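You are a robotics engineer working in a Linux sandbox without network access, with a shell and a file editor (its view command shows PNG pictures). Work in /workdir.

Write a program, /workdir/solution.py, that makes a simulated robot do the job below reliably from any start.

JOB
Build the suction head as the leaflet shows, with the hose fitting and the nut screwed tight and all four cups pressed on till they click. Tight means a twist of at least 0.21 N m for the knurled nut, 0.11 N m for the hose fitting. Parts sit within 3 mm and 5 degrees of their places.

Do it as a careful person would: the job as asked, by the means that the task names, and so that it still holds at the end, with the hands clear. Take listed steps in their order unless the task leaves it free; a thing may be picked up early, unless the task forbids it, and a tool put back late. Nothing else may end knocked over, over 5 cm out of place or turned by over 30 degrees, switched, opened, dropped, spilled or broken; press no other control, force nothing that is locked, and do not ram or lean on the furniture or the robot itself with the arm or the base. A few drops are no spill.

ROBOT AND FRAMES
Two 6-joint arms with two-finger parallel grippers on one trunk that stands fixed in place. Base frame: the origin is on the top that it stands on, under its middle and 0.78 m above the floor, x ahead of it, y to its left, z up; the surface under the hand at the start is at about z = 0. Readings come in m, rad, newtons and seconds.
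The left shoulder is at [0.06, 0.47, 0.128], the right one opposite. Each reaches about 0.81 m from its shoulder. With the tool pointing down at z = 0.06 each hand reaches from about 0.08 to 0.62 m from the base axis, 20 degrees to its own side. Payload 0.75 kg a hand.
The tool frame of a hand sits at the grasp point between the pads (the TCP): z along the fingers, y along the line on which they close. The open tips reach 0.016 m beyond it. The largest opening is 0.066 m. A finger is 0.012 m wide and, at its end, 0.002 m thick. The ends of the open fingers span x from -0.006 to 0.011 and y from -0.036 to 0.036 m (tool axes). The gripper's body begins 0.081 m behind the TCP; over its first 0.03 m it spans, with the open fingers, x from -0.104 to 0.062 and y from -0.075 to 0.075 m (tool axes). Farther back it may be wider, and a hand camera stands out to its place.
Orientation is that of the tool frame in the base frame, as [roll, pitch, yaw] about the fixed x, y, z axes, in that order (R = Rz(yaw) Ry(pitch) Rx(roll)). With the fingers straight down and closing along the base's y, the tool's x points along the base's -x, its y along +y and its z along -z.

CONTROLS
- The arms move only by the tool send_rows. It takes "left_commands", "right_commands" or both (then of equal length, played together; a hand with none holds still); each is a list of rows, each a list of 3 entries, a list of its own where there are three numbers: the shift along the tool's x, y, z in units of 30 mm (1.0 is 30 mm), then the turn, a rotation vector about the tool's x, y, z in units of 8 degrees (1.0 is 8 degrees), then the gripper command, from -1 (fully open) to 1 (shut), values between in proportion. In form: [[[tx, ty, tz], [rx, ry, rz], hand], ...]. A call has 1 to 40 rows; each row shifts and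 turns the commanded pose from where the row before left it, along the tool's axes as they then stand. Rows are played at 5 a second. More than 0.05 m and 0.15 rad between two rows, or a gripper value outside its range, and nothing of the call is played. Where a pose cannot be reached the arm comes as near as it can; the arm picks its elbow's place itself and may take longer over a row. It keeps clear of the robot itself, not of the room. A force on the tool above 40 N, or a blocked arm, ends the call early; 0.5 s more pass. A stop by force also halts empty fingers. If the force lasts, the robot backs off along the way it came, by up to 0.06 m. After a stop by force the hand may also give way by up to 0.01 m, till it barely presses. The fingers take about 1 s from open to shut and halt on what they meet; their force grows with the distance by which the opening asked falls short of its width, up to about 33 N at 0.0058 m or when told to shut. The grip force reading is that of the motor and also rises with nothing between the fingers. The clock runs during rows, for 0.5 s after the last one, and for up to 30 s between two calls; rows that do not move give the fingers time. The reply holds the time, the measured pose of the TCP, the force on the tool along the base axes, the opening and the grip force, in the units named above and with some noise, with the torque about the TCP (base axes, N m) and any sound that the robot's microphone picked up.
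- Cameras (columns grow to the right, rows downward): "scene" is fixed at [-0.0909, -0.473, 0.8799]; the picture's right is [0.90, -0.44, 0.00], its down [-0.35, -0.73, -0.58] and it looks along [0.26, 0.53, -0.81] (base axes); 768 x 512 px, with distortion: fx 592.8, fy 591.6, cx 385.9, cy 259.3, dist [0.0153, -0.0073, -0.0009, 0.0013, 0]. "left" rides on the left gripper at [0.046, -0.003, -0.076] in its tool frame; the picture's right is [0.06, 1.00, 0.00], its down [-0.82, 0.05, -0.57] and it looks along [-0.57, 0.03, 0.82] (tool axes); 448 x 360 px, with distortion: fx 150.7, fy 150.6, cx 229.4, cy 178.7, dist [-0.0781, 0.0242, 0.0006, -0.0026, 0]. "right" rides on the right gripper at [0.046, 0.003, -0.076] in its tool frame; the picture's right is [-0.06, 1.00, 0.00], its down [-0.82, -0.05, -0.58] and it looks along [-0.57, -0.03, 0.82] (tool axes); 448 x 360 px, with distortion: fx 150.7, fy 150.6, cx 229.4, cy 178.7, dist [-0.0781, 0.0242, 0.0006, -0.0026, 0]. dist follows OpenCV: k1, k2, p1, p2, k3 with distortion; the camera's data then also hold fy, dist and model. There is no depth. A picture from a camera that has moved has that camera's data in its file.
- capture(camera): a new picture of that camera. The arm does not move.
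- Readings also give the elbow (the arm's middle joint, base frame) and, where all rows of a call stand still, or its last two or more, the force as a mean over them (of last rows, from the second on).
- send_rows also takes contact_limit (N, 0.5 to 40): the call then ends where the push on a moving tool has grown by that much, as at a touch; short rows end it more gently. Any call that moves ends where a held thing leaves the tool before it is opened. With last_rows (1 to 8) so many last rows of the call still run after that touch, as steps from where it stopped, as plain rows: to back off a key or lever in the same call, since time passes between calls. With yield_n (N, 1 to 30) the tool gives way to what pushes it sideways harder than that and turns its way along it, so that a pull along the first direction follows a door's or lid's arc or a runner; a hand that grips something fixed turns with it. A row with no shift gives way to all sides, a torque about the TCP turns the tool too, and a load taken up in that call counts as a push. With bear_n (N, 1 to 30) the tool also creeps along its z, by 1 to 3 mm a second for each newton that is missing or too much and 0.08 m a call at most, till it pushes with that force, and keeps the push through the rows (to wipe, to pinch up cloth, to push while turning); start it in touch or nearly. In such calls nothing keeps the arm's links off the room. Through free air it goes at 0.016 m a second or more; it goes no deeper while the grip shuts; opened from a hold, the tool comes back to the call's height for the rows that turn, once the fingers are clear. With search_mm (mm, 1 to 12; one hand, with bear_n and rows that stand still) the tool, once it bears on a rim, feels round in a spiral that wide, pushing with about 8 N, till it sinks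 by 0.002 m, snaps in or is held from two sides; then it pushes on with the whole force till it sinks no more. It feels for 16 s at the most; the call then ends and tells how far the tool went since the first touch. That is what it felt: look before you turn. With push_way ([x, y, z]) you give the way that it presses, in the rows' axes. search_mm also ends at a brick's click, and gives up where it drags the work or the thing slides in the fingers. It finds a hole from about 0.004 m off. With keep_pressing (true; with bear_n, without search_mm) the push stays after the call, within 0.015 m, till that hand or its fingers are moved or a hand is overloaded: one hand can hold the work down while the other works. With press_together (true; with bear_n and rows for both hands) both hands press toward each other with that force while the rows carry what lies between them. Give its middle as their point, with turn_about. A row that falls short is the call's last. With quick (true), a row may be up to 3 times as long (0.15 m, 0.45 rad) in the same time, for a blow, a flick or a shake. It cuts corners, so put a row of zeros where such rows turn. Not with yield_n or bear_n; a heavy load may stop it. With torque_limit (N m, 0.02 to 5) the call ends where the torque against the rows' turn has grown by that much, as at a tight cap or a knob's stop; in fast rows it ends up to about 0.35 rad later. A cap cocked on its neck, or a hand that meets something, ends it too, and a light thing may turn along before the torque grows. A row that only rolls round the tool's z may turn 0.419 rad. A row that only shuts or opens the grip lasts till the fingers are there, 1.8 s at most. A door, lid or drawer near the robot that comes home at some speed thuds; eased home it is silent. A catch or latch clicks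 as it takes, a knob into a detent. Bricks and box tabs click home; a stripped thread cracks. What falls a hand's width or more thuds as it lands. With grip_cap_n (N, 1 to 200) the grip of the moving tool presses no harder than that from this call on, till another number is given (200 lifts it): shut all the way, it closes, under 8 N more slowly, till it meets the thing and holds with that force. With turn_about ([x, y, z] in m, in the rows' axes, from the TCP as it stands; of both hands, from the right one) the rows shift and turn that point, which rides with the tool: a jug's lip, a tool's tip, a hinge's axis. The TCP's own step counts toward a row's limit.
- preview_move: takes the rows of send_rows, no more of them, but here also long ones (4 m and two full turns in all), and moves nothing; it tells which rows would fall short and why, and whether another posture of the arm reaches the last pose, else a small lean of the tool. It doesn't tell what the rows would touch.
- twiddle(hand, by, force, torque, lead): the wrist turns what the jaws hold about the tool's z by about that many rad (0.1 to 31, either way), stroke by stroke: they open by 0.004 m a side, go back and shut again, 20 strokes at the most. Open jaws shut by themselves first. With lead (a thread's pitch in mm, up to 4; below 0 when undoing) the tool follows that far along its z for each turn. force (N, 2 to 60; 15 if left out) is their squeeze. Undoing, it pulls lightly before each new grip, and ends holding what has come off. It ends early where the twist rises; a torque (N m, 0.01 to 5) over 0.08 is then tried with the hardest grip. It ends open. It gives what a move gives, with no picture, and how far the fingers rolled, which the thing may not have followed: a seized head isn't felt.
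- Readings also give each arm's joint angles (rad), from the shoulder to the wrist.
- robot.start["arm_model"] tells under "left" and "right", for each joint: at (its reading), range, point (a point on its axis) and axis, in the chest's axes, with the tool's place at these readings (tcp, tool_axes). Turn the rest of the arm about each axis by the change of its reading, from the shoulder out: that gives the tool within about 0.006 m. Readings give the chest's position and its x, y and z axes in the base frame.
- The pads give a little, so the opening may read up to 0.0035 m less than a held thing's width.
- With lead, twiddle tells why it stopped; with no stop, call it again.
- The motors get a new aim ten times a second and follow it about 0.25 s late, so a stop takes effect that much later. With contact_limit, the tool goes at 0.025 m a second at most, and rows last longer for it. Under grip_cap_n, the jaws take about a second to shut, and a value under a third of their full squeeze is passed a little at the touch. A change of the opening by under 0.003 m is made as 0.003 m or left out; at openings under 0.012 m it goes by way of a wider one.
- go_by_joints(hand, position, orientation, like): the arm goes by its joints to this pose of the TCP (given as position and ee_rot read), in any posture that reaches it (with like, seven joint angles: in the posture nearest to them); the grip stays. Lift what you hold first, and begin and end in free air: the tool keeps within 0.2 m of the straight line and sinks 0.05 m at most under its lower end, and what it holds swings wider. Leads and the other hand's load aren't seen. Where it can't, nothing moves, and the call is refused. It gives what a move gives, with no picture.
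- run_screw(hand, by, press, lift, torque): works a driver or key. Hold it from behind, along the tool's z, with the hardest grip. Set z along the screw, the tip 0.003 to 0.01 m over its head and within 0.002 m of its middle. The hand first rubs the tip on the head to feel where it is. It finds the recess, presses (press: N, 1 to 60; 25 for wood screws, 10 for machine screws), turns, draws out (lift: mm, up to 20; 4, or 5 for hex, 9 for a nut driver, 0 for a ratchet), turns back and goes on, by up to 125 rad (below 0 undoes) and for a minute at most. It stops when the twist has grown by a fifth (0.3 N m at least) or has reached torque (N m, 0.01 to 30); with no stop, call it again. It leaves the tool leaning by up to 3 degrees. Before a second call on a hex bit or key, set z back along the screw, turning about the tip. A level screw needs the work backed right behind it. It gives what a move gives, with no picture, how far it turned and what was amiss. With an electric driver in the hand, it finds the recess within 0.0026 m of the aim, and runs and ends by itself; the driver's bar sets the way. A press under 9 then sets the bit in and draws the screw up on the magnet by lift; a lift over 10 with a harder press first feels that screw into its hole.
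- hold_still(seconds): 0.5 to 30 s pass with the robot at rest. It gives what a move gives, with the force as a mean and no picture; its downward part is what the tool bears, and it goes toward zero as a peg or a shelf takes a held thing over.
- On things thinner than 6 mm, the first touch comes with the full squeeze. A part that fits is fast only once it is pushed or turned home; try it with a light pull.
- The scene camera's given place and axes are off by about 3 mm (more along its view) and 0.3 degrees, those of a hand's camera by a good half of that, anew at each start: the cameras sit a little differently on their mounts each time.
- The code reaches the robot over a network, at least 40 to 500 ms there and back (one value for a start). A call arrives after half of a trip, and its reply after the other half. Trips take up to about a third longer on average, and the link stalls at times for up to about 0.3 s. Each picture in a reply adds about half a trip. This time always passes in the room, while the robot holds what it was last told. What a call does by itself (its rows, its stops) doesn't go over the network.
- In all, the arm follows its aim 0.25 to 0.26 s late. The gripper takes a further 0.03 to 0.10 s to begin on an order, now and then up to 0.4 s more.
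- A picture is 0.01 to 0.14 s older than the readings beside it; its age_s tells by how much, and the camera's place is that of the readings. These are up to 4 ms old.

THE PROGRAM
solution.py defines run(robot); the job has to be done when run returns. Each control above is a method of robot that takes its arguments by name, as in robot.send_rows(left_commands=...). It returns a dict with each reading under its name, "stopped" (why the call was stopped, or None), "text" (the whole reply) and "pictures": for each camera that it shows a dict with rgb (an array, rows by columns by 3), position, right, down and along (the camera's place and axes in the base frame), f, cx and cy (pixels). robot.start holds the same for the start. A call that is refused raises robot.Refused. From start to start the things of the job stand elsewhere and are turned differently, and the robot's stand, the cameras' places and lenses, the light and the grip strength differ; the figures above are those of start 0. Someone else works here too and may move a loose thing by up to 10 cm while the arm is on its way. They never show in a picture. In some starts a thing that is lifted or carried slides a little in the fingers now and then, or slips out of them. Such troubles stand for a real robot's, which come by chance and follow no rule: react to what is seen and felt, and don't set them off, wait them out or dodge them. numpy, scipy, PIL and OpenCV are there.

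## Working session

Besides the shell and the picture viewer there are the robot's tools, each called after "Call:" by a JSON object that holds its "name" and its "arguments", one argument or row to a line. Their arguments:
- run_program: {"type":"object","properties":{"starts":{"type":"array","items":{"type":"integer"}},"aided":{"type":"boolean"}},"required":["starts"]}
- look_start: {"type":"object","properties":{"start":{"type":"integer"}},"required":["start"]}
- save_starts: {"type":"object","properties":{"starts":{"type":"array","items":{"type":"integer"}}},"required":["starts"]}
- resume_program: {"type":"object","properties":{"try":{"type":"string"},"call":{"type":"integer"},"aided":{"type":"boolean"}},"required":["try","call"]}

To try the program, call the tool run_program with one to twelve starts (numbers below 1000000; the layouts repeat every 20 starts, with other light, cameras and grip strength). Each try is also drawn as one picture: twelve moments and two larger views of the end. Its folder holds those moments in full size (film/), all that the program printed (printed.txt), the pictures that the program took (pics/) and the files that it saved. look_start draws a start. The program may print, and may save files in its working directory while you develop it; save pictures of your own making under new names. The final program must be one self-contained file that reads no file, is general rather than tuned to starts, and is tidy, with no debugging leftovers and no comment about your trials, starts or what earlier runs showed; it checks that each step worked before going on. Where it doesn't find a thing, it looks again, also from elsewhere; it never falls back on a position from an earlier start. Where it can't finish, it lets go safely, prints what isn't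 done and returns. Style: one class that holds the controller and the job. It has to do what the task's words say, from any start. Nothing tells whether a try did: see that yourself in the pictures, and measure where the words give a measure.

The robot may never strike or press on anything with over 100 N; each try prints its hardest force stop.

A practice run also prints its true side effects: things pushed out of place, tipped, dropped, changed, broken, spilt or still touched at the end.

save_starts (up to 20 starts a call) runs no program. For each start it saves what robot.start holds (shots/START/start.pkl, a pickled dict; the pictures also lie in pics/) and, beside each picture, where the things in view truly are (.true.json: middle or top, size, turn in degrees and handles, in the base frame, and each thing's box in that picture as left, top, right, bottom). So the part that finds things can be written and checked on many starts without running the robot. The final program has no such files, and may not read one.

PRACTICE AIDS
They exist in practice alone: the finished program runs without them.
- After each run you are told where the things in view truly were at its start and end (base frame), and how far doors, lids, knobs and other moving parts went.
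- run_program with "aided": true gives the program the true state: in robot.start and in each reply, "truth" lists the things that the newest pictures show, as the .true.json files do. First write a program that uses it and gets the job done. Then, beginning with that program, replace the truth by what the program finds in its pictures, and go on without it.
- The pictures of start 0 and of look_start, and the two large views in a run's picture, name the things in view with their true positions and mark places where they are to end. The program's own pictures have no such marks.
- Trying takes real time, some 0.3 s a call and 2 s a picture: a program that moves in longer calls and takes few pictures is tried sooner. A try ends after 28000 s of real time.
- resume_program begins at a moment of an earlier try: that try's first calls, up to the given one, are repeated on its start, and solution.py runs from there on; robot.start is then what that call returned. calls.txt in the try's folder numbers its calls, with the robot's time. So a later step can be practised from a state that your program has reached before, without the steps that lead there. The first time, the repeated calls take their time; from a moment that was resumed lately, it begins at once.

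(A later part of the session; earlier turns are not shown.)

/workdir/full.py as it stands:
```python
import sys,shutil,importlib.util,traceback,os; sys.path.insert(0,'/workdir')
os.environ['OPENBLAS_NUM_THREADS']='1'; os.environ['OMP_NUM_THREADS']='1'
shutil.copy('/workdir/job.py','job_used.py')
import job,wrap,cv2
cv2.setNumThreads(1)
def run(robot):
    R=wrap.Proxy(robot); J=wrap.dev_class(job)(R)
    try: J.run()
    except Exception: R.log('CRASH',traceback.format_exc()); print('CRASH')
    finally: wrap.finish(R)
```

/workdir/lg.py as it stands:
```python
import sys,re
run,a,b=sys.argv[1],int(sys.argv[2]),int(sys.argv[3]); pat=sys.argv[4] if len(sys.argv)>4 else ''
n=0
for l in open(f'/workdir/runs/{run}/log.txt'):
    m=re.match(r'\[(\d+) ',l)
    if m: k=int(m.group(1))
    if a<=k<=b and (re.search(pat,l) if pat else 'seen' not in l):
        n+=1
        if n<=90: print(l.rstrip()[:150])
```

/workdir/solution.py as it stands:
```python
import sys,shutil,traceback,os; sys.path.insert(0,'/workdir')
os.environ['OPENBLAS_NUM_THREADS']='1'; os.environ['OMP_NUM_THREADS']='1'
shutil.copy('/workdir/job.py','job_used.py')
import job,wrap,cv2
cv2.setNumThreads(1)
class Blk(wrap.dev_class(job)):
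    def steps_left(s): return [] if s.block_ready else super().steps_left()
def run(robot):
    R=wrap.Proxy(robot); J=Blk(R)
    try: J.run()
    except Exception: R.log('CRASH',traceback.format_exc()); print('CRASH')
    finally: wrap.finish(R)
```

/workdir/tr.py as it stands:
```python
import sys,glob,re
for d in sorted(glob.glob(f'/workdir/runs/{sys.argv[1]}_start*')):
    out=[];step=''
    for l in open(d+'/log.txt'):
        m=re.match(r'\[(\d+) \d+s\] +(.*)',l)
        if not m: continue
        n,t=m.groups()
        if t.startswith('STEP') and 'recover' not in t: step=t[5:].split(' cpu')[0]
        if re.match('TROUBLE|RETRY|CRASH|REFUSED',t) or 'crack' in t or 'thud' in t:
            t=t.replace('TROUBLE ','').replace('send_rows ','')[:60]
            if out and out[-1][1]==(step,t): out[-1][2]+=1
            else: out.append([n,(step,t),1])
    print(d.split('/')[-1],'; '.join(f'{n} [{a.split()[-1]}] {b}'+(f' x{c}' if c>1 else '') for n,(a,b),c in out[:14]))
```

```bash
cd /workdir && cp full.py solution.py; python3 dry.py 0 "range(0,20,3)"
```

```text
0 ok 8s moves 2 drags 0 routes 1 slips 0  
3 ok 6s moves 1 drags 0 routes 0 slips 0  
6 ok 7s moves 2 drags 0 routes 0 slips 0  
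9 ok 11s moves 3 drags 0 routes 6 slips 0  
12 ok 11s moves 5 drags 0 routes 3 slips 0  
15 ok 9s moves 5 drags 0 routes 4 slips 0  
18 ok 10s moves 3 drags 0 routes 5 slips 0  
```

Call:
{"name": "run_program", "arguments": {
  "starts": [205,174,244,264,284,265,267,268,269,273,274,278],
  "aided": false
}}

```text
start 205: the program ran to its end; ended at 1351 s after 749 calls; force stops 0; side effects: none; picture: runs/050_start205/film.png
truly, at the start (base frame, m): manifold block middle [0.217, -0.044, 0.035], turned 19.0 degrees; fibre gasket middle [0.41, 0.044, 0.016], turned -90.0 degrees; clamp plate middle [0.411, -0.206, 0.018], turned -90.0 degrees; cup stem middle [0.224, 0.159, 0.034], turned 96.0 degrees; cup stem middle [0.222, 0.059, 0.034], turned -114.0 degrees; cup stem middle [0.431, 0.18, 0.034], turned -67.0 degrees; cup stem middle [0.357, 0.207, 0.034], turned 146.0 degrees; bellows cup middle [0.354, -0.293, 0.019], turned 135.0 degrees; bellows cup middle [0.3, -0.223, 0.019], turned 150.0 degrees; bellows cup middle [0.399, -0.367, 0.019], turned 12.0 degrees; bellows cup middle [0.233, -0.228, 0.019], turned 10.0 degrees; knurled nut middle [0.324, 0.125, 0.016], turned 33.0 degrees; hose fitting middle [0.447, -0.395, 0.017], turned -86.0 degrees; suction kit board middle [0.335, -0.082, 0.012], turned -90.0 degrees; suction head leaflet middle [0.575, 0.125, 0.133], turned -90.0 degrees; letter m middle [0.561, -0.138, 0.03], turned -98.0 degrees
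truly, at the end (base frame, m): manifold block middle [0.313, -0.023, 0.037], turned -89.0 degrees; fibre gasket middle [0.313, -0.009, 0.039], turned -89.0 degrees; clamp plate middle [0.313, -0.007, 0.05], turned -89.0 degrees; cup stem middle [0.313, -0.052, 0.053], turned 97.0 degrees; cup stem middle [0.314, -0.092, 0.053], turned -124.0 degrees; cup stem middle [0.311, 0.036, 0.053], turned -39.0 degrees; cup stem middle [0.311, 0.076, 0.053], turned 127.0 degrees; bellows cup middle [0.313, -0.052, 0.084], turned 165.0 degrees; bellows cup middle [0.311, 0.076, 0.084], turned -157.0 degrees; bellows cup middle [0.314, -0.092, 0.084], turned 52.0 degrees; bellows cup middle [0.311, 0.036, 0.084], turned 19.0 degrees; knurled nut middle [0.312, -0.008, 0.064], turned -76.0 degrees; hose fitting middle [0.315, -0.13, 0.047], turned 81.0 degrees; letter a middle [0.64, -0.414, 0.072], turned -11.0 degrees; letter w middle [0.659, -0.484, 0.072], turned -101.0 degrees; letter r middle [0.641, -0.354, 0.072], turned -101.0 degrees
The suction head is built.

start 174: the program ran to its end; ended at 1572 s after 915 calls; force stops 0; side effects: none; picture: runs/050_start174/film.png
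truly, at the start (base frame, m): manifold block middle [0.192, -0.04, 0.035], turned -170.0 degrees; fibre gasket middle [0.356, 0.061, 0.016], turned -90.0 degrees; clamp plate middle [0.357, -0.189, 0.018], turned -90.0 degrees; cup stem middle [0.226, 0.306, 0.008], turned 17.0 degrees; cup stem middle [0.173, -0.146, 0.034], turned -95.0 degrees; cup stem middle [0.364, 0.236, 0.034], turned 116.0 degrees; cup stem middle [0.298, 0.14, 0.034], turned 95.0 degrees; bellows cup middle [0.227, -0.384, 0.019], turned -20.0 degrees; bellows cup middle [0.239, -0.205, 0.019], turned -72.0 degrees; bellows cup middle [0.206, -0.303, 0.019], turned -136.0 degrees; bellows cup middle [0.431, -0.258, 0.012], turned 80.0 degrees; knurled nut middle [0.258, 0.095, 0.016], turned 56.0 degrees; hose fitting middle [0.369, -0.361, 0.017], turned -138.0 degrees; suction head leaflet middle [0.525, 0.125, 0.133], turned -90.0 degrees; letter m middle [0.511, -0.138, 0.03], turned -98.0 degrees; suction kit board middle [0.282, -0.064, 0.012], turned -90.0 degrees
truly, at the end (base frame, m): manifold block middle [0.261, -0.023, 0.037], turned -90.0 degrees; fibre gasket middle [0.261, -0.008, 0.039], turned -90.0 degrees; clamp plate middle [0.261, -0.007, 0.05], turned -91.0 degrees; cup stem middle [0.262, 0.077, 0.053], turned 10.0 degrees; cup stem middle [0.26, -0.091, 0.053], turned -109.0 degrees; cup stem middle [0.261, 0.036, 0.053], turned 121.0 degrees; cup stem middle [0.261, -0.051, 0.053], turned 78.0 degrees; bellows cup middle [0.26, -0.091, 0.084], turned 12.0 degrees; bellows cup middle [0.262, 0.077, 0.084], turned -101.0 degrees; bellows cup middle [0.261, -0.051, 0.084], turned -168.0 degrees; bellows cup middle [0.261, 0.036, 0.084], turned -20.0 degrees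; knurled nut middle [0.261, -0.008, 0.064], turned -23.0 degrees; hose fitting middle [0.26, -0.13, 0.047], turned -30.0 degrees; letter a middle [0.59, -0.414, 0.072], turned -11.0 degrees; letter w middle [0.609, -0.484, 0.072], turned -101.0 degrees; letter r middle [0.591, -0.354, 0.072], turned -101.0 degrees
The suction head is built.

start 244: the program ran to its end; ended at 1120 s after 625 calls; force stops 0; side effects: none; picture: runs/050_start244/film.png
truly, at the start (base frame, m): manifold block middle [0.232, -0.063, 0.037], turned -90.0 degrees; fibre gasket middle [0.367, 0.107, 0.016], turned -90.0 degrees; clamp plate middle [0.367, -0.143, 0.018], turned -90.0 degrees; cup stem middle [0.205, 0.35, 0.008], turned -5.0 degrees; cup stem middle [0.244, 0.113, 0.034], turned 69.0 degrees; cup stem middle [0.309, 0.038, 0.034], turned 94.0 degrees; cup stem middle [0.122, 0.171, 0.008], turned 46.0 degrees; bellows cup middle [0.358, -0.317, 0.019], turned 175.0 degrees; bellows cup middle [0.216, -0.319, 0.019], turned -179.0 degrees; bellows cup middle [0.288, -0.251, 0.019], turned -122.0 degrees; bellows cup middle [0.304, -0.045, 0.019], turned -6.0 degrees; knurled nut middle [0.165, 0.035, 0.016], turned -160.0 degrees; hose fitting middle [0.39, -0.277, 0.017], turned 97.0 degrees; suction kit board middle [0.292, -0.018, 0.012], turned -90.0 degrees; suction head leaflet middle [0.525, 0.175, 0.133], turned -90.0 degrees; letter m middle [0.511, -0.088, 0.03], turned -98.0 degrees
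truly, at the end (base frame, m): manifold block middle [0.231, -0.064, 0.037], turned -90.0 degrees; fibre gasket middle [0.23, -0.049, 0.039], turned -90.0 degrees; clamp plate middle [0.23, -0.05, 0.05], turned -90.0 degrees; cup stem middle [0.231, 0.035, 0.053], turned 129.0 degrees; cup stem middle [0.231, -0.093, 0.053], turned 64.0 degrees; cup stem middle [0.231, -0.133, 0.053], turned 91.0 degrees; cup stem middle [0.231, -0.005, 0.053], turned -175.0 degrees; bellows cup middle [0.231, -0.093, 0.084], turned -140.0 degrees; bellows cup middle [0.231, -0.133, 0.084], turned -166.0 degrees; bellows cup middle [0.231, -0.005, 0.084], turned -97.0 degrees; bellows cup middle [0.231, 0.035, 0.084], turned 12.0 degrees; knurled nut middle [0.231, -0.049, 0.064], turned 173.0 degrees; hose fitting middle [0.23, -0.171, 0.047], turned -30.0 degrees; letter a middle [0.59, -0.364, 0.072], turned -11.0 degrees; letter w middle [0.609, -0.434, 0.072], turned -101.0 degrees; letter r middle [0.591, -0.304, 0.072], turned -101.0 degrees
The suction head is built.

start 264: the program ran to its end; ended at 1391 s after 653 calls; force stops 0; side effects: none; picture: runs/050_start264/film.png
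truly, at the start (base frame, m): manifold block middle [0.232, -0.063, 0.037], turned -90.0 degrees; fibre gasket middle [0.367, 0.107, 0.016], turned -90.0 degrees; clamp plate middle [0.367, -0.143, 0.018], turned -90.0 degrees; cup stem middle [0.205, 0.35, 0.008], turned -5.0 degrees; cup stem middle [0.244, 0.113, 0.034], turned 69.0 degrees; cup stem middle [0.309, 0.038, 0.034], turned 94.0 degrees; cup stem middle [0.122, 0.171, 0.008], turned 46.0 degrees; bellows cup middle [0.358, -0.317, 0.019], turned 175.0 degrees; bellows cup middle [0.216, -0.319, 0.019], turned -179.0 degrees; bellows cup middle [0.288, -0.251, 0.019], turned -122.0 degrees; bellows cup middle [0.304, -0.045, 0.019], turned -6.0 degrees; knurled nut middle [0.165, 0.035, 0.016], turned -160.0 degrees; hose fitting middle [0.39, -0.277, 0.017], turned 97.0 degrees; letter m middle [0.511, -0.088, 0.03], turned -98.0 degrees; suction head leaflet middle [0.525, 0.175, 0.133], turned -90.0 degrees; letter r middle [0.591, -0.304, 0.072], turned -101.0 degrees
truly, at the end (base frame, m): manifold block middle [0.23, -0.064, 0.037], turned -90.0 degrees; fibre gasket middle [0.23, -0.049, 0.039], turned -90.0 degrees; clamp plate middle [0.23, -0.05, 0.05], turned -90.0 degrees; cup stem middle [0.231, 0.035, 0.053], turned 106.0 degrees; cup stem middle [0.231, -0.093, 0.053], turned 63.0 degrees; cup stem middle [0.231, -0.133, 0.053], turned 96.0 degrees; cup stem middle [0.231, -0.005, 0.053], turned 31.0 degrees; bellows cup middle [0.231, -0.093, 0.084], turned -154.0 degrees; bellows cup middle [0.231, -0.133, 0.084], turned -160.0 degrees; bellows cup middle [0.231, -0.005, 0.084], turned -95.0 degrees; bellows cup middle [0.231, 0.035, 0.084], turned 7.0 degrees; knurled nut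 middle [0.23, -0.049, 0.064], turned 154.0 degrees; hose fitting middle [0.231, -0.171, 0.047], turned -31.0 degrees; letter a middle [0.59, -0.364, 0.072], turned -11.0 degrees; letter w middle [0.609, -0.434, 0.072], turned -101.0 degrees; letter r middle [0.591, -0.304, 0.072], turned -101.0 degrees
The suction head is built.

start 284: the program ran to its end; ended at 1181 s after 640 calls; force stops 0; side effects: none; picture: runs/050_start284/film.png
truly, at the start (base frame, m): manifold block middle [0.232, -0.063, 0.037], turned -90.0 degrees; fibre gasket middle [0.367, 0.107, 0.016], turned -90.0 degrees; clamp plate middle [0.367, -0.143, 0.018], turned -90.0 degrees; cup stem middle [0.205, 0.35, 0.008], turned -5.0 degrees; cup stem middle [0.244, 0.113, 0.034], turned 69.0 degrees; cup stem middle [0.309, 0.038, 0.034], turned 94.0 degrees; cup stem middle [0.122, 0.171, 0.008], turned 46.0 degrees; bellows cup middle [0.358, -0.317, 0.019], turned 175.0 degrees; bellows cup middle [0.216, -0.319, 0.019], turned -179.0 degrees; bellows cup middle [0.288, -0.251, 0.019], turned -122.0 degrees; bellows cup middle [0.304, -0.045, 0.019], turned -6.0 degrees; knurled nut middle [0.165, 0.035, 0.016], turned -160.0 degrees; hose fitting middle [0.39, -0.277, 0.017], turned 97.0 degrees; suction head leaflet middle [0.525, 0.175, 0.133], turned -90.0 degrees; suction kit board middle [0.292, -0.018, 0.012], turned -90.0 degrees; letter m middle [0.511, -0.088, 0.03], turned -98.0 degrees
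truly, at the end (base frame, m): manifold block middle [0.231, -0.066, 0.037], turned -90.0 degrees; fibre gasket middle [0.231, -0.05, 0.039], turned -90.0 degrees; clamp plate middle [0.231, -0.05, 0.05], turned -90.0 degrees; cup stem middle [0.232, 0.033, 0.053], turned 126.0 degrees; cup stem middle [0.231, -0.095, 0.053], turned 57.0 degrees; cup stem middle [0.231, -0.134, 0.053], turned 91.0 degrees; cup stem middle [0.232, -0.006, 0.053], turned 13.0 degrees; bellows cup middle [0.231, -0.095, 0.084], turned -144.0 degrees; bellows cup middle [0.231, -0.134, 0.084], turned -166.0 degrees; bellows cup middle [0.232, -0.006, 0.084], turned -98.0 degrees; bellows cup middle [0.232, 0.033, 0.084], turned 12.0 degrees; knurled nut middle [0.231, -0.051, 0.064], turned -178.0 degrees; hose fitting middle [0.231, -0.173, 0.047], turned -32.0 degrees; letter a middle [0.59, -0.364, 0.072], turned -11.0 degrees; letter w middle [0.609, -0.434, 0.072], turned -101.0 degrees; letter r middle [0.591, -0.304, 0.072], turned -101.0 degrees
The suction head is built.

start 265: the program ran to its end; ended at 1269 s after 702 calls; force stops 0; side effects: none; picture: runs/050_start265/film.png
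truly, at the start (base frame, m): manifold block middle [0.217, -0.044, 0.035], turned 19.0 degrees; fibre gasket middle [0.41, 0.044, 0.016], turned -90.0 degrees; clamp plate middle [0.411, -0.206, 0.018], turned -90.0 degrees; cup stem middle [0.224, 0.159, 0.034], turned 96.0 degrees; cup stem middle [0.222, 0.059, 0.034], turned -114.0 degrees; cup stem middle [0.431, 0.18, 0.034], turned -67.0 degrees; cup stem middle [0.357, 0.207, 0.034], turned 146.0 degrees; bellows cup middle [0.354, -0.293, 0.019], turned 135.0 degrees; bellows cup middle [0.3, -0.223, 0.019], turned 150.0 degrees; bellows cup middle [0.399, -0.367, 0.019], turned 12.0 degrees; bellows cup middle [0.233, -0.228, 0.019], turned 10.0 degrees; knurled nut middle [0.324, 0.125, 0.016], turned 33.0 degrees; hose fitting middle [0.447, -0.395, 0.017], turned -86.0 degrees; suction head leaflet middle [0.575, 0.125, 0.133], turned -90.0 degrees; suction kit board middle [0.335, -0.082, 0.012], turned -90.0 degrees; letter m middle [0.561, -0.138, 0.03], turned -98.0 degrees
truly, at the end (base frame, m): manifold block middle [0.314, -0.032, 0.037], turned -90.0 degrees; fibre gasket middle [0.314, -0.018, 0.039], turned -90.0 degrees; clamp plate middle [0.314, -0.018, 0.05], turned -90.0 degrees; cup stem middle [0.314, -0.062, 0.053], turned 95.0 degrees; cup stem middle [0.314, -0.102, 0.053], turned -130.0 degrees; cup stem middle [0.314, 0.026, 0.053], turned -37.0 degrees; cup stem middle [0.315, 0.066, 0.053], turned 130.0 degrees; bellows cup middle [0.314, -0.062, 0.084], turned 165.0 degrees; bellows cup middle [0.315, 0.066, 0.084], turned 152.0 degrees; bellows cup middle [0.314, -0.102, 0.084], turned 51.0 degrees; bellows cup middle [0.314, 0.026, 0.084], turned 14.0 degrees; knurled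 nut middle [0.314, -0.017, 0.064], turned -22.0 degrees; hose fitting middle [0.313, -0.139, 0.047], turned 80.0 degrees; letter a middle [0.64, -0.414, 0.072], turned -11.0 degrees; letter w middle [0.659, -0.484, 0.072], turned -101.0 degrees; letter r middle [0.641, -0.354, 0.072], turned -101.0 degrees
The suction head is built.

start 267: the program ran to its end; ended at 1598 s after 717 calls; force stops 0; side effects: none; picture: runs/050_start267/film.png
truly, at the start (base frame, m): manifold block middle [0.169, 0.014, 0.035], turned 117.0 degrees; fibre gasket middle [0.367, 0.107, 0.016], turned -90.0 degrees; clamp plate middle [0.367, -0.143, 0.018], turned -90.0 degrees; cup stem middle [0.296, 0.058, 0.034], turned 176.0 degrees; cup stem middle [0.296, -0.106, 0.034], turned -39.0 degrees; cup stem middle [0.373, 0.267, 0.034], turned -41.0 degrees; cup stem middle [0.278, 0.163, 0.034], turned 143.0 degrees; bellows cup middle [0.183, -0.284, 0.019], turned -14.0 degrees; bellows cup middle [0.448, -0.332, 0.012], turned 68.0 degrees; bellows cup middle [0.234, -0.22, 0.019], turned -95.0 degrees; bellows cup middle [0.294, -0.031, 0.019], turned -147.0 degrees; knurled nut middle [0.298, 0.221, 0.016], turned -84.0 degrees; hose fitting middle [0.244, -0.149, 0.017], turned -59.0 degrees; letter m middle [0.511, -0.088, 0.03], turned -98.0 degrees; letter r middle [0.591, -0.304, 0.072], turned -101.0 degrees; suction kit board middle [0.292, -0.018, 0.012], turned -90.0 degrees
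truly, at the end (base frame, m): manifold block middle [0.212, -0.029, 0.037], turned 90.0 degrees; fibre gasket middle [0.212, -0.044, 0.039], turned -90.0 degrees; clamp plate middle [0.211, -0.043, 0.05], turned -90.0 degrees; cup stem middle [0.212, -0.087, 0.053], turned 157.0 degrees; cup stem middle [0.212, -0.127, 0.053], turned -30.0 degrees; cup stem middle [0.212, 0.041, 0.053], turned -38.0 degrees; cup stem middle [0.212, 0.001, 0.053], turned 135.0 degrees; bellows cup middle [0.212, -0.087, 0.084], turned 8.0 degrees; bellows cup middle [0.212, -0.127, 0.084], turned -165.0 degrees; bellows cup middle [0.212, 0.001, 0.084], turned -82.0 degrees; bellows cup middle [0.212, 0.041, 0.084], turned -150.0 degrees; knurled nut middle [0.212, -0.044, 0.064], turned 177.0 degrees; hose fitting middle [0.212, 0.078, 0.047], turned 21.0 degrees; letter a middle [0.59, -0.364, 0.072], turned -11.0 degrees; letter w middle [0.609, -0.434, 0.072], turned -101.0 degrees; letter r middle [0.591, -0.304, 0.072], turned -101.0 degrees
The suction head is built.

start 268: the program ran to its end; ended at 1217 s after 687 calls; force stops 0; side effects: none; picture: runs/050_start268/film.png
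truly, at the start (base frame, m): manifold block middle [0.158, -0.194, 0.035], turned -87.0 degrees; fibre gasket middle [0.367, 0.057, 0.016], turned -90.0 degrees; clamp plate middle [0.367, -0.193, 0.018], turned -90.0 degrees; cup stem middle [0.374, 0.302, 0.008], turned -44.0 degrees; cup stem middle [0.312, -0.091, 0.034], turned -10.0 degrees; cup stem middle [0.384, 0.195, 0.034], turned -9.0 degrees; cup stem middle [0.246, 0.239, 0.034], turned -66.0 degrees; bellows cup middle [0.393, -0.358, 0.019], turned 117.0 degrees; bellows cup middle [0.322, -0.324, 0.019], turned -7.0 degrees; bellows cup middle [0.192, -0.002, 0.019], turned 45.0 degrees; bellows cup middle [0.315, -0.386, 0.019], turned 51.0 degrees; knurled nut middle [0.31, 0.147, 0.016], turned 113.0 degrees; hose fitting middle [0.217, -0.41, 0.011], turned -113.0 degrees; suction kit board middle [0.292, -0.068, 0.012], turned -90.0 degrees; suction head leaflet middle [0.525, 0.125, 0.133], turned -90.0 degrees; letter m middle [0.511, -0.138, 0.03], turned -98.0 degrees
truly, at the end (base frame, m): manifold block middle [0.266, -0.026, 0.037], turned -100.0 degrees; fibre gasket middle [0.269, -0.012, 0.039], turned -99.0 degrees; clamp plate middle [0.268, -0.011, 0.05], turned -100.0 degrees; cup stem middle [0.283, 0.071, 0.053], turned -141.0 degrees; cup stem middle [0.255, -0.094, 0.053], turned 2.0 degrees; cup stem middle [0.276, 0.032, 0.053], turned -76.0 degrees; bellows cup middle [0.261, -0.055, 0.084], turned 161.0 degrees; bellows cup middle [0.276, 0.032, 0.084], turned 32.0 degrees; bellows cup middle [0.283, 0.071, 0.084], turned 47.0 degrees; bellows cup middle [0.255, -0.094, 0.084], turned 95.0 degrees; knurled nut middle [0.269, -0.012, 0.064], turned 51.0 degrees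; hose fitting middle [0.248, -0.132, 0.047], turned -84.0 degrees; letter a middle [0.59, -0.414, 0.072], turned -11.0 degrees; letter w middle [0.609, -0.484, 0.072], turned -101.0 degrees; letter r middle [0.591, -0.354, 0.072], turned -101.0 degrees; letter box middle [0.616, -0.433, 0.047], turned -102.0 degrees
The suction head is built.

start 269: the program ran to its end; ended at 1278 s after 643 calls; force stops 0; side effects: none; picture: runs/050_start269/film.png
truly, at the start (base frame, m): manifold block middle [0.212, -0.016, 0.035], turned 162.0 degrees; fibre gasket middle [0.417, 0.107, 0.016], turned -90.0 degrees; clamp plate middle [0.417, -0.143, 0.018], turned -90.0 degrees; cup stem middle [0.34, 0.135, 0.034], turned 163.0 degrees; cup stem middle [0.171, 0.261, 0.008], turned 46.0 degrees; cup stem middle [0.42, 0.31, 0.034], turned -47.0 degrees; cup stem middle [0.23, -0.145, 0.034], turned 171.0 degrees; bellows cup middle [0.296, -0.165, 0.019], turned -175.0 degrees; bellows cup middle [0.466, -0.334, 0.019], turned 91.0 degrees; bellows cup middle [0.26, -0.326, 0.019], turned 34.0 degrees; bellows cup middle [0.315, -0.239, 0.019], turned -72.0 degrees; knurled nut middle [0.413, 0.242, 0.016], turned -35.0 degrees; hose fitting middle [0.363, -0.149, 0.017], turned 43.0 degrees; suction kit board middle [0.342, -0.018, 0.012], turned -90.0 degrees; suction head leaflet middle [0.575, 0.175, 0.133], turned -90.0 degrees; letter m middle [0.561, -0.088, 0.03], turned -98.0 degrees
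truly, at the end (base frame, m): manifold block middle [0.302, -0.007, 0.037], turned -101.0 degrees; fibre gasket middle [0.305, 0.008, 0.039], turned -100.0 degrees; clamp plate middle [0.305, 0.009, 0.05], turned -101.0 degrees; cup stem middle [0.314, 0.051, 0.053], turned -172.0 degrees; cup stem middle [0.321, 0.091, 0.053], turned -107.0 degrees; cup stem middle [0.289, -0.074, 0.053], turned 172.0 degrees; bellows cup middle [0.321, 0.091, 0.084], turned 164.0 degrees; bellows cup middle [0.289, -0.074, 0.084], turned 149.0 degrees; bellows cup middle [0.296, -0.035, 0.084], turned 58.0 degrees; bellows cup middle [0.313, 0.051, 0.084], turned -62.0 degrees; knurled nut middle [0.305, 0.008, 0.064], turned -148.0 degrees; hose fitting middle [0.282, -0.112, 0.047], turned 31.0 degrees; letter a middle [0.64, -0.364, 0.072], turned -11.0 degrees; letter w middle [0.659, -0.434, 0.072], turned -101.0 degrees; letter r middle [0.641, -0.304, 0.072], turned -101.0 degrees
The suction head is built.

start 273: the program ran to its end; ended at 1515 s after 883 calls; force stops 0; side effects: none; picture: runs/050_start273/film.png
truly, at the start (base frame, m): manifold block middle [0.157, -0.031, 0.035], turned -104.0 degrees; fibre gasket middle [0.367, 0.107, 0.016], turned -90.0 degrees; clamp plate middle [0.367, -0.143, 0.018], turned -90.0 degrees; cup stem middle [0.311, 0.212, 0.034], turned -99.0 degrees; cup stem middle [0.271, -0.004, 0.034], turned 110.0 degrees; cup stem middle [0.369, 0.353, 0.008], turned 164.0 degrees; cup stem middle [0.185, 0.267, 0.034], turned -99.0 degrees; bellows cup middle [0.42, -0.175, 0.019], turned 169.0 degrees; bellows cup middle [0.176, -0.374, 0.012], turned -158.0 degrees; bellows cup middle [0.245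, -0.371, 0.012], turned -125.0 degrees; bellows cup middle [0.349, -0.286, 0.019], turned 129.0 degrees; knurled nut middle [0.291, 0.265, 0.016], turned -54.0 degrees; hose fitting middle [0.177, -0.198, 0.017], turned 75.0 degrees; suction head leaflet middle [0.525, 0.175, 0.133], turned -90.0 degrees; suction kit board middle [0.292, -0.018, 0.012], turned -90.0 degrees; letter m middle [0.511, -0.088, 0.03], turned -98.0 degrees
truly, at the end (base frame, m): manifold block middle [0.195, -0.021, 0.037], turned -91.0 degrees; fibre gasket middle [0.195, -0.006, 0.039], turned -91.0 degrees; clamp plate middle [0.195, -0.006, 0.05], turned -91.0 degrees; cup stem middle [0.195, -0.05, 0.053], turned -123.0 degrees; cup stem middle [0.195, -0.09, 0.053], turned 110.0 degrees; cup stem middle [0.196, 0.078, 0.053], turned -27.0 degrees; cup stem middle [0.196, 0.038, 0.053], turned -117.0 degrees; bellows cup middle [0.196, 0.078, 0.084], turned 179.0 degrees; bellows cup middle [0.194, -0.09, 0.084], turned -134.0 degrees; bellows cup middle [0.195, -0.05, 0.084], turned 56.0 degrees; bellows cup middle [0.196, 0.038, 0.084], turned 160.0 degrees; knurled nut middle [0.195, -0.006, 0.064], turned -138.0 degrees; hose fitting middle [0.194, -0.128, 0.047], turned -13.0 degrees; letter a middle [0.59, -0.364, 0.072], turned -11.0 degrees; letter w middle [0.609, -0.434, 0.072], turned -101.0 degrees; letter r middle [0.591, -0.304, 0.072], turned -101.0 degrees
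The suction head is built.

start 274: the program ran to its end; ended at 1416 s after 754 calls; force stops 0; side effects: none; picture: runs/050_start274/film.png
truly, at the start (base frame, m): manifold block middle [0.192, -0.04, 0.035], turned -170.0 degrees; fibre gasket middle [0.356, 0.061, 0.016], turned -90.0 degrees; clamp plate middle [0.357, -0.189, 0.018], turned -90.0 degrees; cup stem middle [0.226, 0.306, 0.008], turned 17.0 degrees; cup stem middle [0.173, -0.146, 0.034], turned -95.0 degrees; cup stem middle [0.364, 0.236, 0.034], turned 116.0 degrees; cup stem middle [0.298, 0.14, 0.034], turned 95.0 degrees; bellows cup middle [0.227, -0.384, 0.019], turned -20.0 degrees; bellows cup middle [0.239, -0.205, 0.019], turned -72.0 degrees; bellows cup middle [0.206, -0.303, 0.019], turned -136.0 degrees; bellows cup middle [0.431, -0.258, 0.012], turned 80.0 degrees; knurled nut middle [0.258, 0.095, 0.016], turned 56.0 degrees; hose fitting middle [0.369, -0.361, 0.017], turned -138.0 degrees; suction head leaflet middle [0.525, 0.125, 0.133], turned -90.0 degrees; suction kit board middle [0.282, -0.064, 0.012], turned -90.0 degrees; letter r middle [0.591, -0.354, 0.072], turned -101.0 degrees
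truly, at the end (base frame, m): manifold block middle [0.261, -0.056, 0.037], turned -91.0 degrees; fibre gasket middle [0.262, -0.041, 0.039], turned -91.0 degrees; clamp plate middle [0.262, -0.04, 0.05], turned -91.0 degrees; cup stem middle [0.263, 0.043, 0.053], turned 36.0 degrees; cup stem middle [0.26, -0.125, 0.053], turned -104.0 degrees; cup stem middle [0.262, 0.003, 0.053], turned 123.0 degrees; cup stem middle [0.261, -0.085, 0.053], turned 78.0 degrees; bellows cup middle [0.26, -0.125, 0.084], turned 7.0 degrees; bellows cup middle [0.263, 0.043, 0.084], turned -61.0 degrees; bellows cup middle [0.261, -0.085, 0.084], turned -130.0 degrees; bellows cup middle [0.262, 0.003, 0.084], turned 23.0 degrees; knurled nut middle [0.261, -0.041, 0.064], turned 27.0 degrees; hose fitting middle [0.259, -0.163, 0.047], turned 149.0 degrees; letter a middle [0.59, -0.414, 0.072], turned -11.0 degrees; letter w middle [0.609, -0.484, 0.072], turned -101.0 degrees; letter r middle [0.591, -0.354, 0.072], turned -101.0 degrees
The suction head is built.

start 278: the program ran to its end; ended at 1339 s after 661 calls; force stops 0; side effects: none; picture: runs/050_start278/film.png
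truly, at the start (base frame, m): manifold block middle [0.193, -0.082, 0.035], turned -26.0 degrees; fibre gasket middle [0.367, 0.057, 0.016], turned -90.0 degrees; clamp plate middle [0.367, -0.193, 0.018], turned -90.0 degrees; cup stem middle [0.302, 0.255, 0.034], turned 89.0 degrees; cup stem middle [0.187, 0.208, 0.034], turned 127.0 degrees; cup stem middle [0.122, 0.051, 0.008], turned 92.0 degrees; cup stem middle [0.227, -0.186, 0.034], turned 64.0 degrees; bellows cup middle [0.324, -0.354, 0.019], turned -157.0 degrees; bellows cup middle [0.19, -0.381, 0.019], turned 135.0 degrees; bellows cup middle [0.194, -0.285, 0.019], turned -78.0 degrees; bellows cup middle [0.402, -0.328, 0.019], turned 148.0 degrees; knurled nut middle [0.347, 0.253, 0.016], turned 43.0 degrees; hose fitting middle [0.292, -0.191, 0.017], turned 20.0 degrees; suction kit board middle [0.292, -0.068, 0.012], turned -90.0 degrees; suction head leaflet middle [0.525, 0.125, 0.133], turned -90.0 degrees; letter m middle [0.511, -0.138, 0.03], turned -98.0 degrees
truly, at the end (base frame, m): manifold block middle [0.27, -0.018, 0.037], turned -91.0 degrees; fibre gasket middle [0.271, -0.003, 0.039], turned -91.0 degrees; clamp plate middle [0.271, -0.004, 0.05], turned -91.0 degrees; cup stem middle [0.273, 0.08, 0.053], turned 67.0 degrees; cup stem middle [0.272, 0.041, 0.053], turned 126.0 degrees; cup stem middle [0.269, -0.087, 0.053], turned 66.0 degrees; bellows cup middle [0.27, -0.047, 0.084], turned -109.0 degrees; bellows cup middle [0.27, -0.087, 0.084], turned 161.0 degrees; bellows cup middle [0.273, 0.08, 0.084], turned -44.0 degrees; bellows cup middle [0.272, 0.041, 0.084], turned -168.0 degrees; knurled nut middle [0.271, -0.003, 0.064], turned -43.0 degrees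; hose fitting middle [0.268, -0.125, 0.047], turned 150.0 degrees; letter a middle [0.59, -0.414, 0.072], turned -11.0 degrees; letter w middle [0.609, -0.484, 0.072], turned -101.0 degrees; letter r middle [0.591, -0.354, 0.072], turned -101.0 degrees; letter box middle [0.616, -0.433, 0.047], turned -102.0 degrees
The suction head is built.
```

```bash
cd /workdir; python3 tr.py 050; for s in 244 264 284; do python3 lg.py 050_start$s 1 500 'move stem|take stem' | cut -c1-90 | tr '\n' '|'; echo; done; python3 bc.py 050; python3 mkfinal.py; cp final.py final_050.py
```

```text
050_start174 400 [plate] the plate slipped out of the fingers
050_start205 384 [nut] RETRY nut 3.19; 409 [nut] RETRY nut 3.0; 423 [nut] RETRY nut 8.45; 424 [nut] the nut does not go on
050_start244 
050_start264 363 [nut] a place cannot be looked at
050_start265 
050_start267 
050_start268 
050_start269 
050_start273 347 [plate] the plate slipped out of the fingers
050_start274 79 [fitting] the fitting slipped out of the fingers
050_start278 
050_start284 
[180 344s] take stem gap 0.0087 centred by 0.77|[213 392s] take stem gap 0.0087 centred by 0.67|[246 440s] take stem gap 0.0087 centred by -0.46|[267 475s] move stem left 2.23 120.0 [294.3 179.8  15.2]|[277 490s] take stem gap 0.0084 centred by -1.6|[304 531s] take stem gap 0.0087 centred by 0.7|
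[178 406s] take stem gap 0.0086 centred by 0.039166218201481584|[211 465s] take stem gap 0.0085 centred by -2.1|[245 527s] take stem gap 0.0087 centred by 3.4|[268 574s] move stem left 2.1 130.0 [323.8 209.8  15.2]|[278 594s] take stem gap 0.0086 centred by 1.64|[305 644s] take stem gap 0.0084 centred by 0.73|
[180 355s] take stem gap 0.0087 centred by 0.39|[214 409s] take stem gap 0.0087 centred by -1.01|[247 460s] take stem gap 0.0084 centred by 0.12|[272 507s] move stem left 2.16 120.0 [293.9 180.1  15.2]|[282 523s] take stem gap 0.0084 centred by 1.77|[309 564s] take stem gap 0.0084 centred by -0.76|
050 174 r r 452 rise 41 dq2 -0.039 Fr 5 Fz -19 to r 493 []
050 205 r r 453 rise 41 dq2 -0.041 Fr 4 Fz -19 to r 512 []
050 265 r r 454 rise 40 dq2 -0.039 Fr 4 Fz -19 to r 511 []
050 267 l r 480 rise 39 dq2 -0.035 Fr 6 Fz -19 to r 532 []
050 268 r r 291 rise 52 dq2 -0.108 Fr 2 Fz -20 to r 488 []
050 269 r r 475 rise 28 dq2 -0.002 Fr 17 Fz -24 to r 521 []
050 273 r r 459 rise 40 dq2 -0.037 Fr 4 Fz -19 to r 476 []
050 274 r r 452 rise 41 dq2 -0.042 Fr 6 Fz -18 to r 464 []
050 278 r r 414 rise 43 dq2 -0.054 Fr 3 Fz -20 to r 510 []
UNUSED def __init__
attrs never read set()
2022 lines
```

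```bash
cd /workdir && ls -la *.py | tail -60 && cmp final.py final_050.py && echo same && ls runs | tail -5
```

```text
-rw-r--r-- 1 agent agent    519 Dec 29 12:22 i2.py
-rw-r--r-- 1 agent agent   1405 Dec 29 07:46 inj.py
-rw-r--r-- 1 agent agent    613 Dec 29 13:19 j1.py
-rw-r--r-- 1 agent agent    739 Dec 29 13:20 j2.py
-rw-r--r-- 1 agent agent   1319 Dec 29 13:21 j3.py
-rw-r--r-- 1 agent agent   1496 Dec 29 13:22 j4.py
-rw-r--r-- 1 agent agent    839 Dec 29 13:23 j5.py
-rw-r--r-- 1 agent agent   1125 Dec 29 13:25 j6.py
-rw-r--r-- 1 agent agent    914 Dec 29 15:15 j7.py
-rw-r--r-- 1 agent agent 111029 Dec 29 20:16 job.py
-rw-r--r-- 1 agent agent   2250 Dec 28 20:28 k1.py
-rw-r--r-- 1 agent agent   2495 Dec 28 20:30 k2.py
-rw-r--r-- 1 agent agent   2826 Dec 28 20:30 k3.py
-rw-r--r-- 1 agent agent   1047 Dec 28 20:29 kin.py
-rw-r--r-- 1 agent agent    513 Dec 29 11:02 lastp.py
-rw-r--r-- 1 agent agent   1657 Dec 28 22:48 lay.py
-rw-r--r-- 1 agent agent    343 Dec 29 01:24 lg.py
-rw-r--r-- 1 agent agent   1438 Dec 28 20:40 m1.py
-rw-r--r-- 1 agent agent   1545 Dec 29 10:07 mkfinal.py
-rw-r--r-- 1 agent agent    484 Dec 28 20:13 mont.py
-rw-r--r-- 1 agent agent    594 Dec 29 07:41 mv.py
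-rw-r--r-- 1 agent agent    847 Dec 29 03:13 nf.py
-rw-r--r-- 1 agent agent    531 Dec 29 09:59 nv.py
-rw-r--r-- 1 agent agent   1430 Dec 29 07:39 ov.py
-rw-r--r-- 1 agent agent   1042 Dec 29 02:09 p1.py
-rw-r--r-- 1 agent agent    543 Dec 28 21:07 plot.py
-rw-r--r-- 1 agent agent   1525 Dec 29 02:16 pr1.py
-rw-r--r-- 1 agent agent    698 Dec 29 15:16 res.py
-rw-r--r-- 1 agent agent    680 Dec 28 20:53 s1.py
-rw-r--r-- 1 agent agent    525 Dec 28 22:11 s10.py
-rw-r--r-- 1 agent agent   1196 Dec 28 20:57 s2.py
-rw-r--r-- 1 agent agent   1221 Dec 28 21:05 s3.py
-rw-r--r-- 1 agent agent    530 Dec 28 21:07 s4.py
-rw-r--r-- 1 agent agent    583 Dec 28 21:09 s5.py
-rw-r--r-- 1 agent agent    439 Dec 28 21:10 s6.py
-rw-r--r-- 1 agent agent    309 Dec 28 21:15 s7.py
-rw-r--r-- 1 agent agent   1328 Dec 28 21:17 s8.py
-rw-r--r-- 1 agent agent    372 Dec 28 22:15 s9.py
-rw-r--r-- 1 agent agent    762 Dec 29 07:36 sc.py
-rw-r--r-- 1 agent agent    653 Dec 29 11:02 seq.py
-rw-r--r-- 1 agent agent    424 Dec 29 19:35 solution.py
-rw-r--r-- 1 agent agent    573 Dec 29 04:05 sv.py
-rw-r--r-- 1 agent agent   1452 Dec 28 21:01 t1.py
-rw-r--r-- 1 agent agent   1569 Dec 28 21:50 t10.py
-rw-r--r-- 1 agent agent   1385 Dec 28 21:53 t11.py
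-rw-r--r-- 1 agent agent   1052 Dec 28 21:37 t2.py
-rw-r--r-- 1 agent agent    498 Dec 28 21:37 t3.py
-rw-r--r-- 1 agent agent    638 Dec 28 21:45 t4.py
-rw-r--r-- 1 agent agent    804 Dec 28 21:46 t5.py
-rw-r--r-- 1 agent agent   1388 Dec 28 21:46 t6.py
-rw-r--r-- 1 agent agent    536 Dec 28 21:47 t7.py
-rw-r--r-- 1 agent agent    710 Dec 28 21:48 t8.py
-rw-r--r-- 1 agent agent   1106 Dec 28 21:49 t9.py
-rw-r--r-- 1 agent agent   1244 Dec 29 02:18 tl.py
-rw-r--r-- 1 agent agent   1164 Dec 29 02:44 top.py
-rw-r--r-- 1 agent agent   1117 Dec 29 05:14 tq.py
-rw-r--r-- 1 agent agent    696 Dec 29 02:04 tr.py
-rw-r--r-- 1 agent agent    539 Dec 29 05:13 tw.py
-rw-r--r-- 1 agent agent   2009 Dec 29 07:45 vw.py
-rw-r--r-- 1 agent agent   2950 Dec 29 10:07 wrap.py
same
050_start269
050_start273
050_start274
050_start278
050_start284
```

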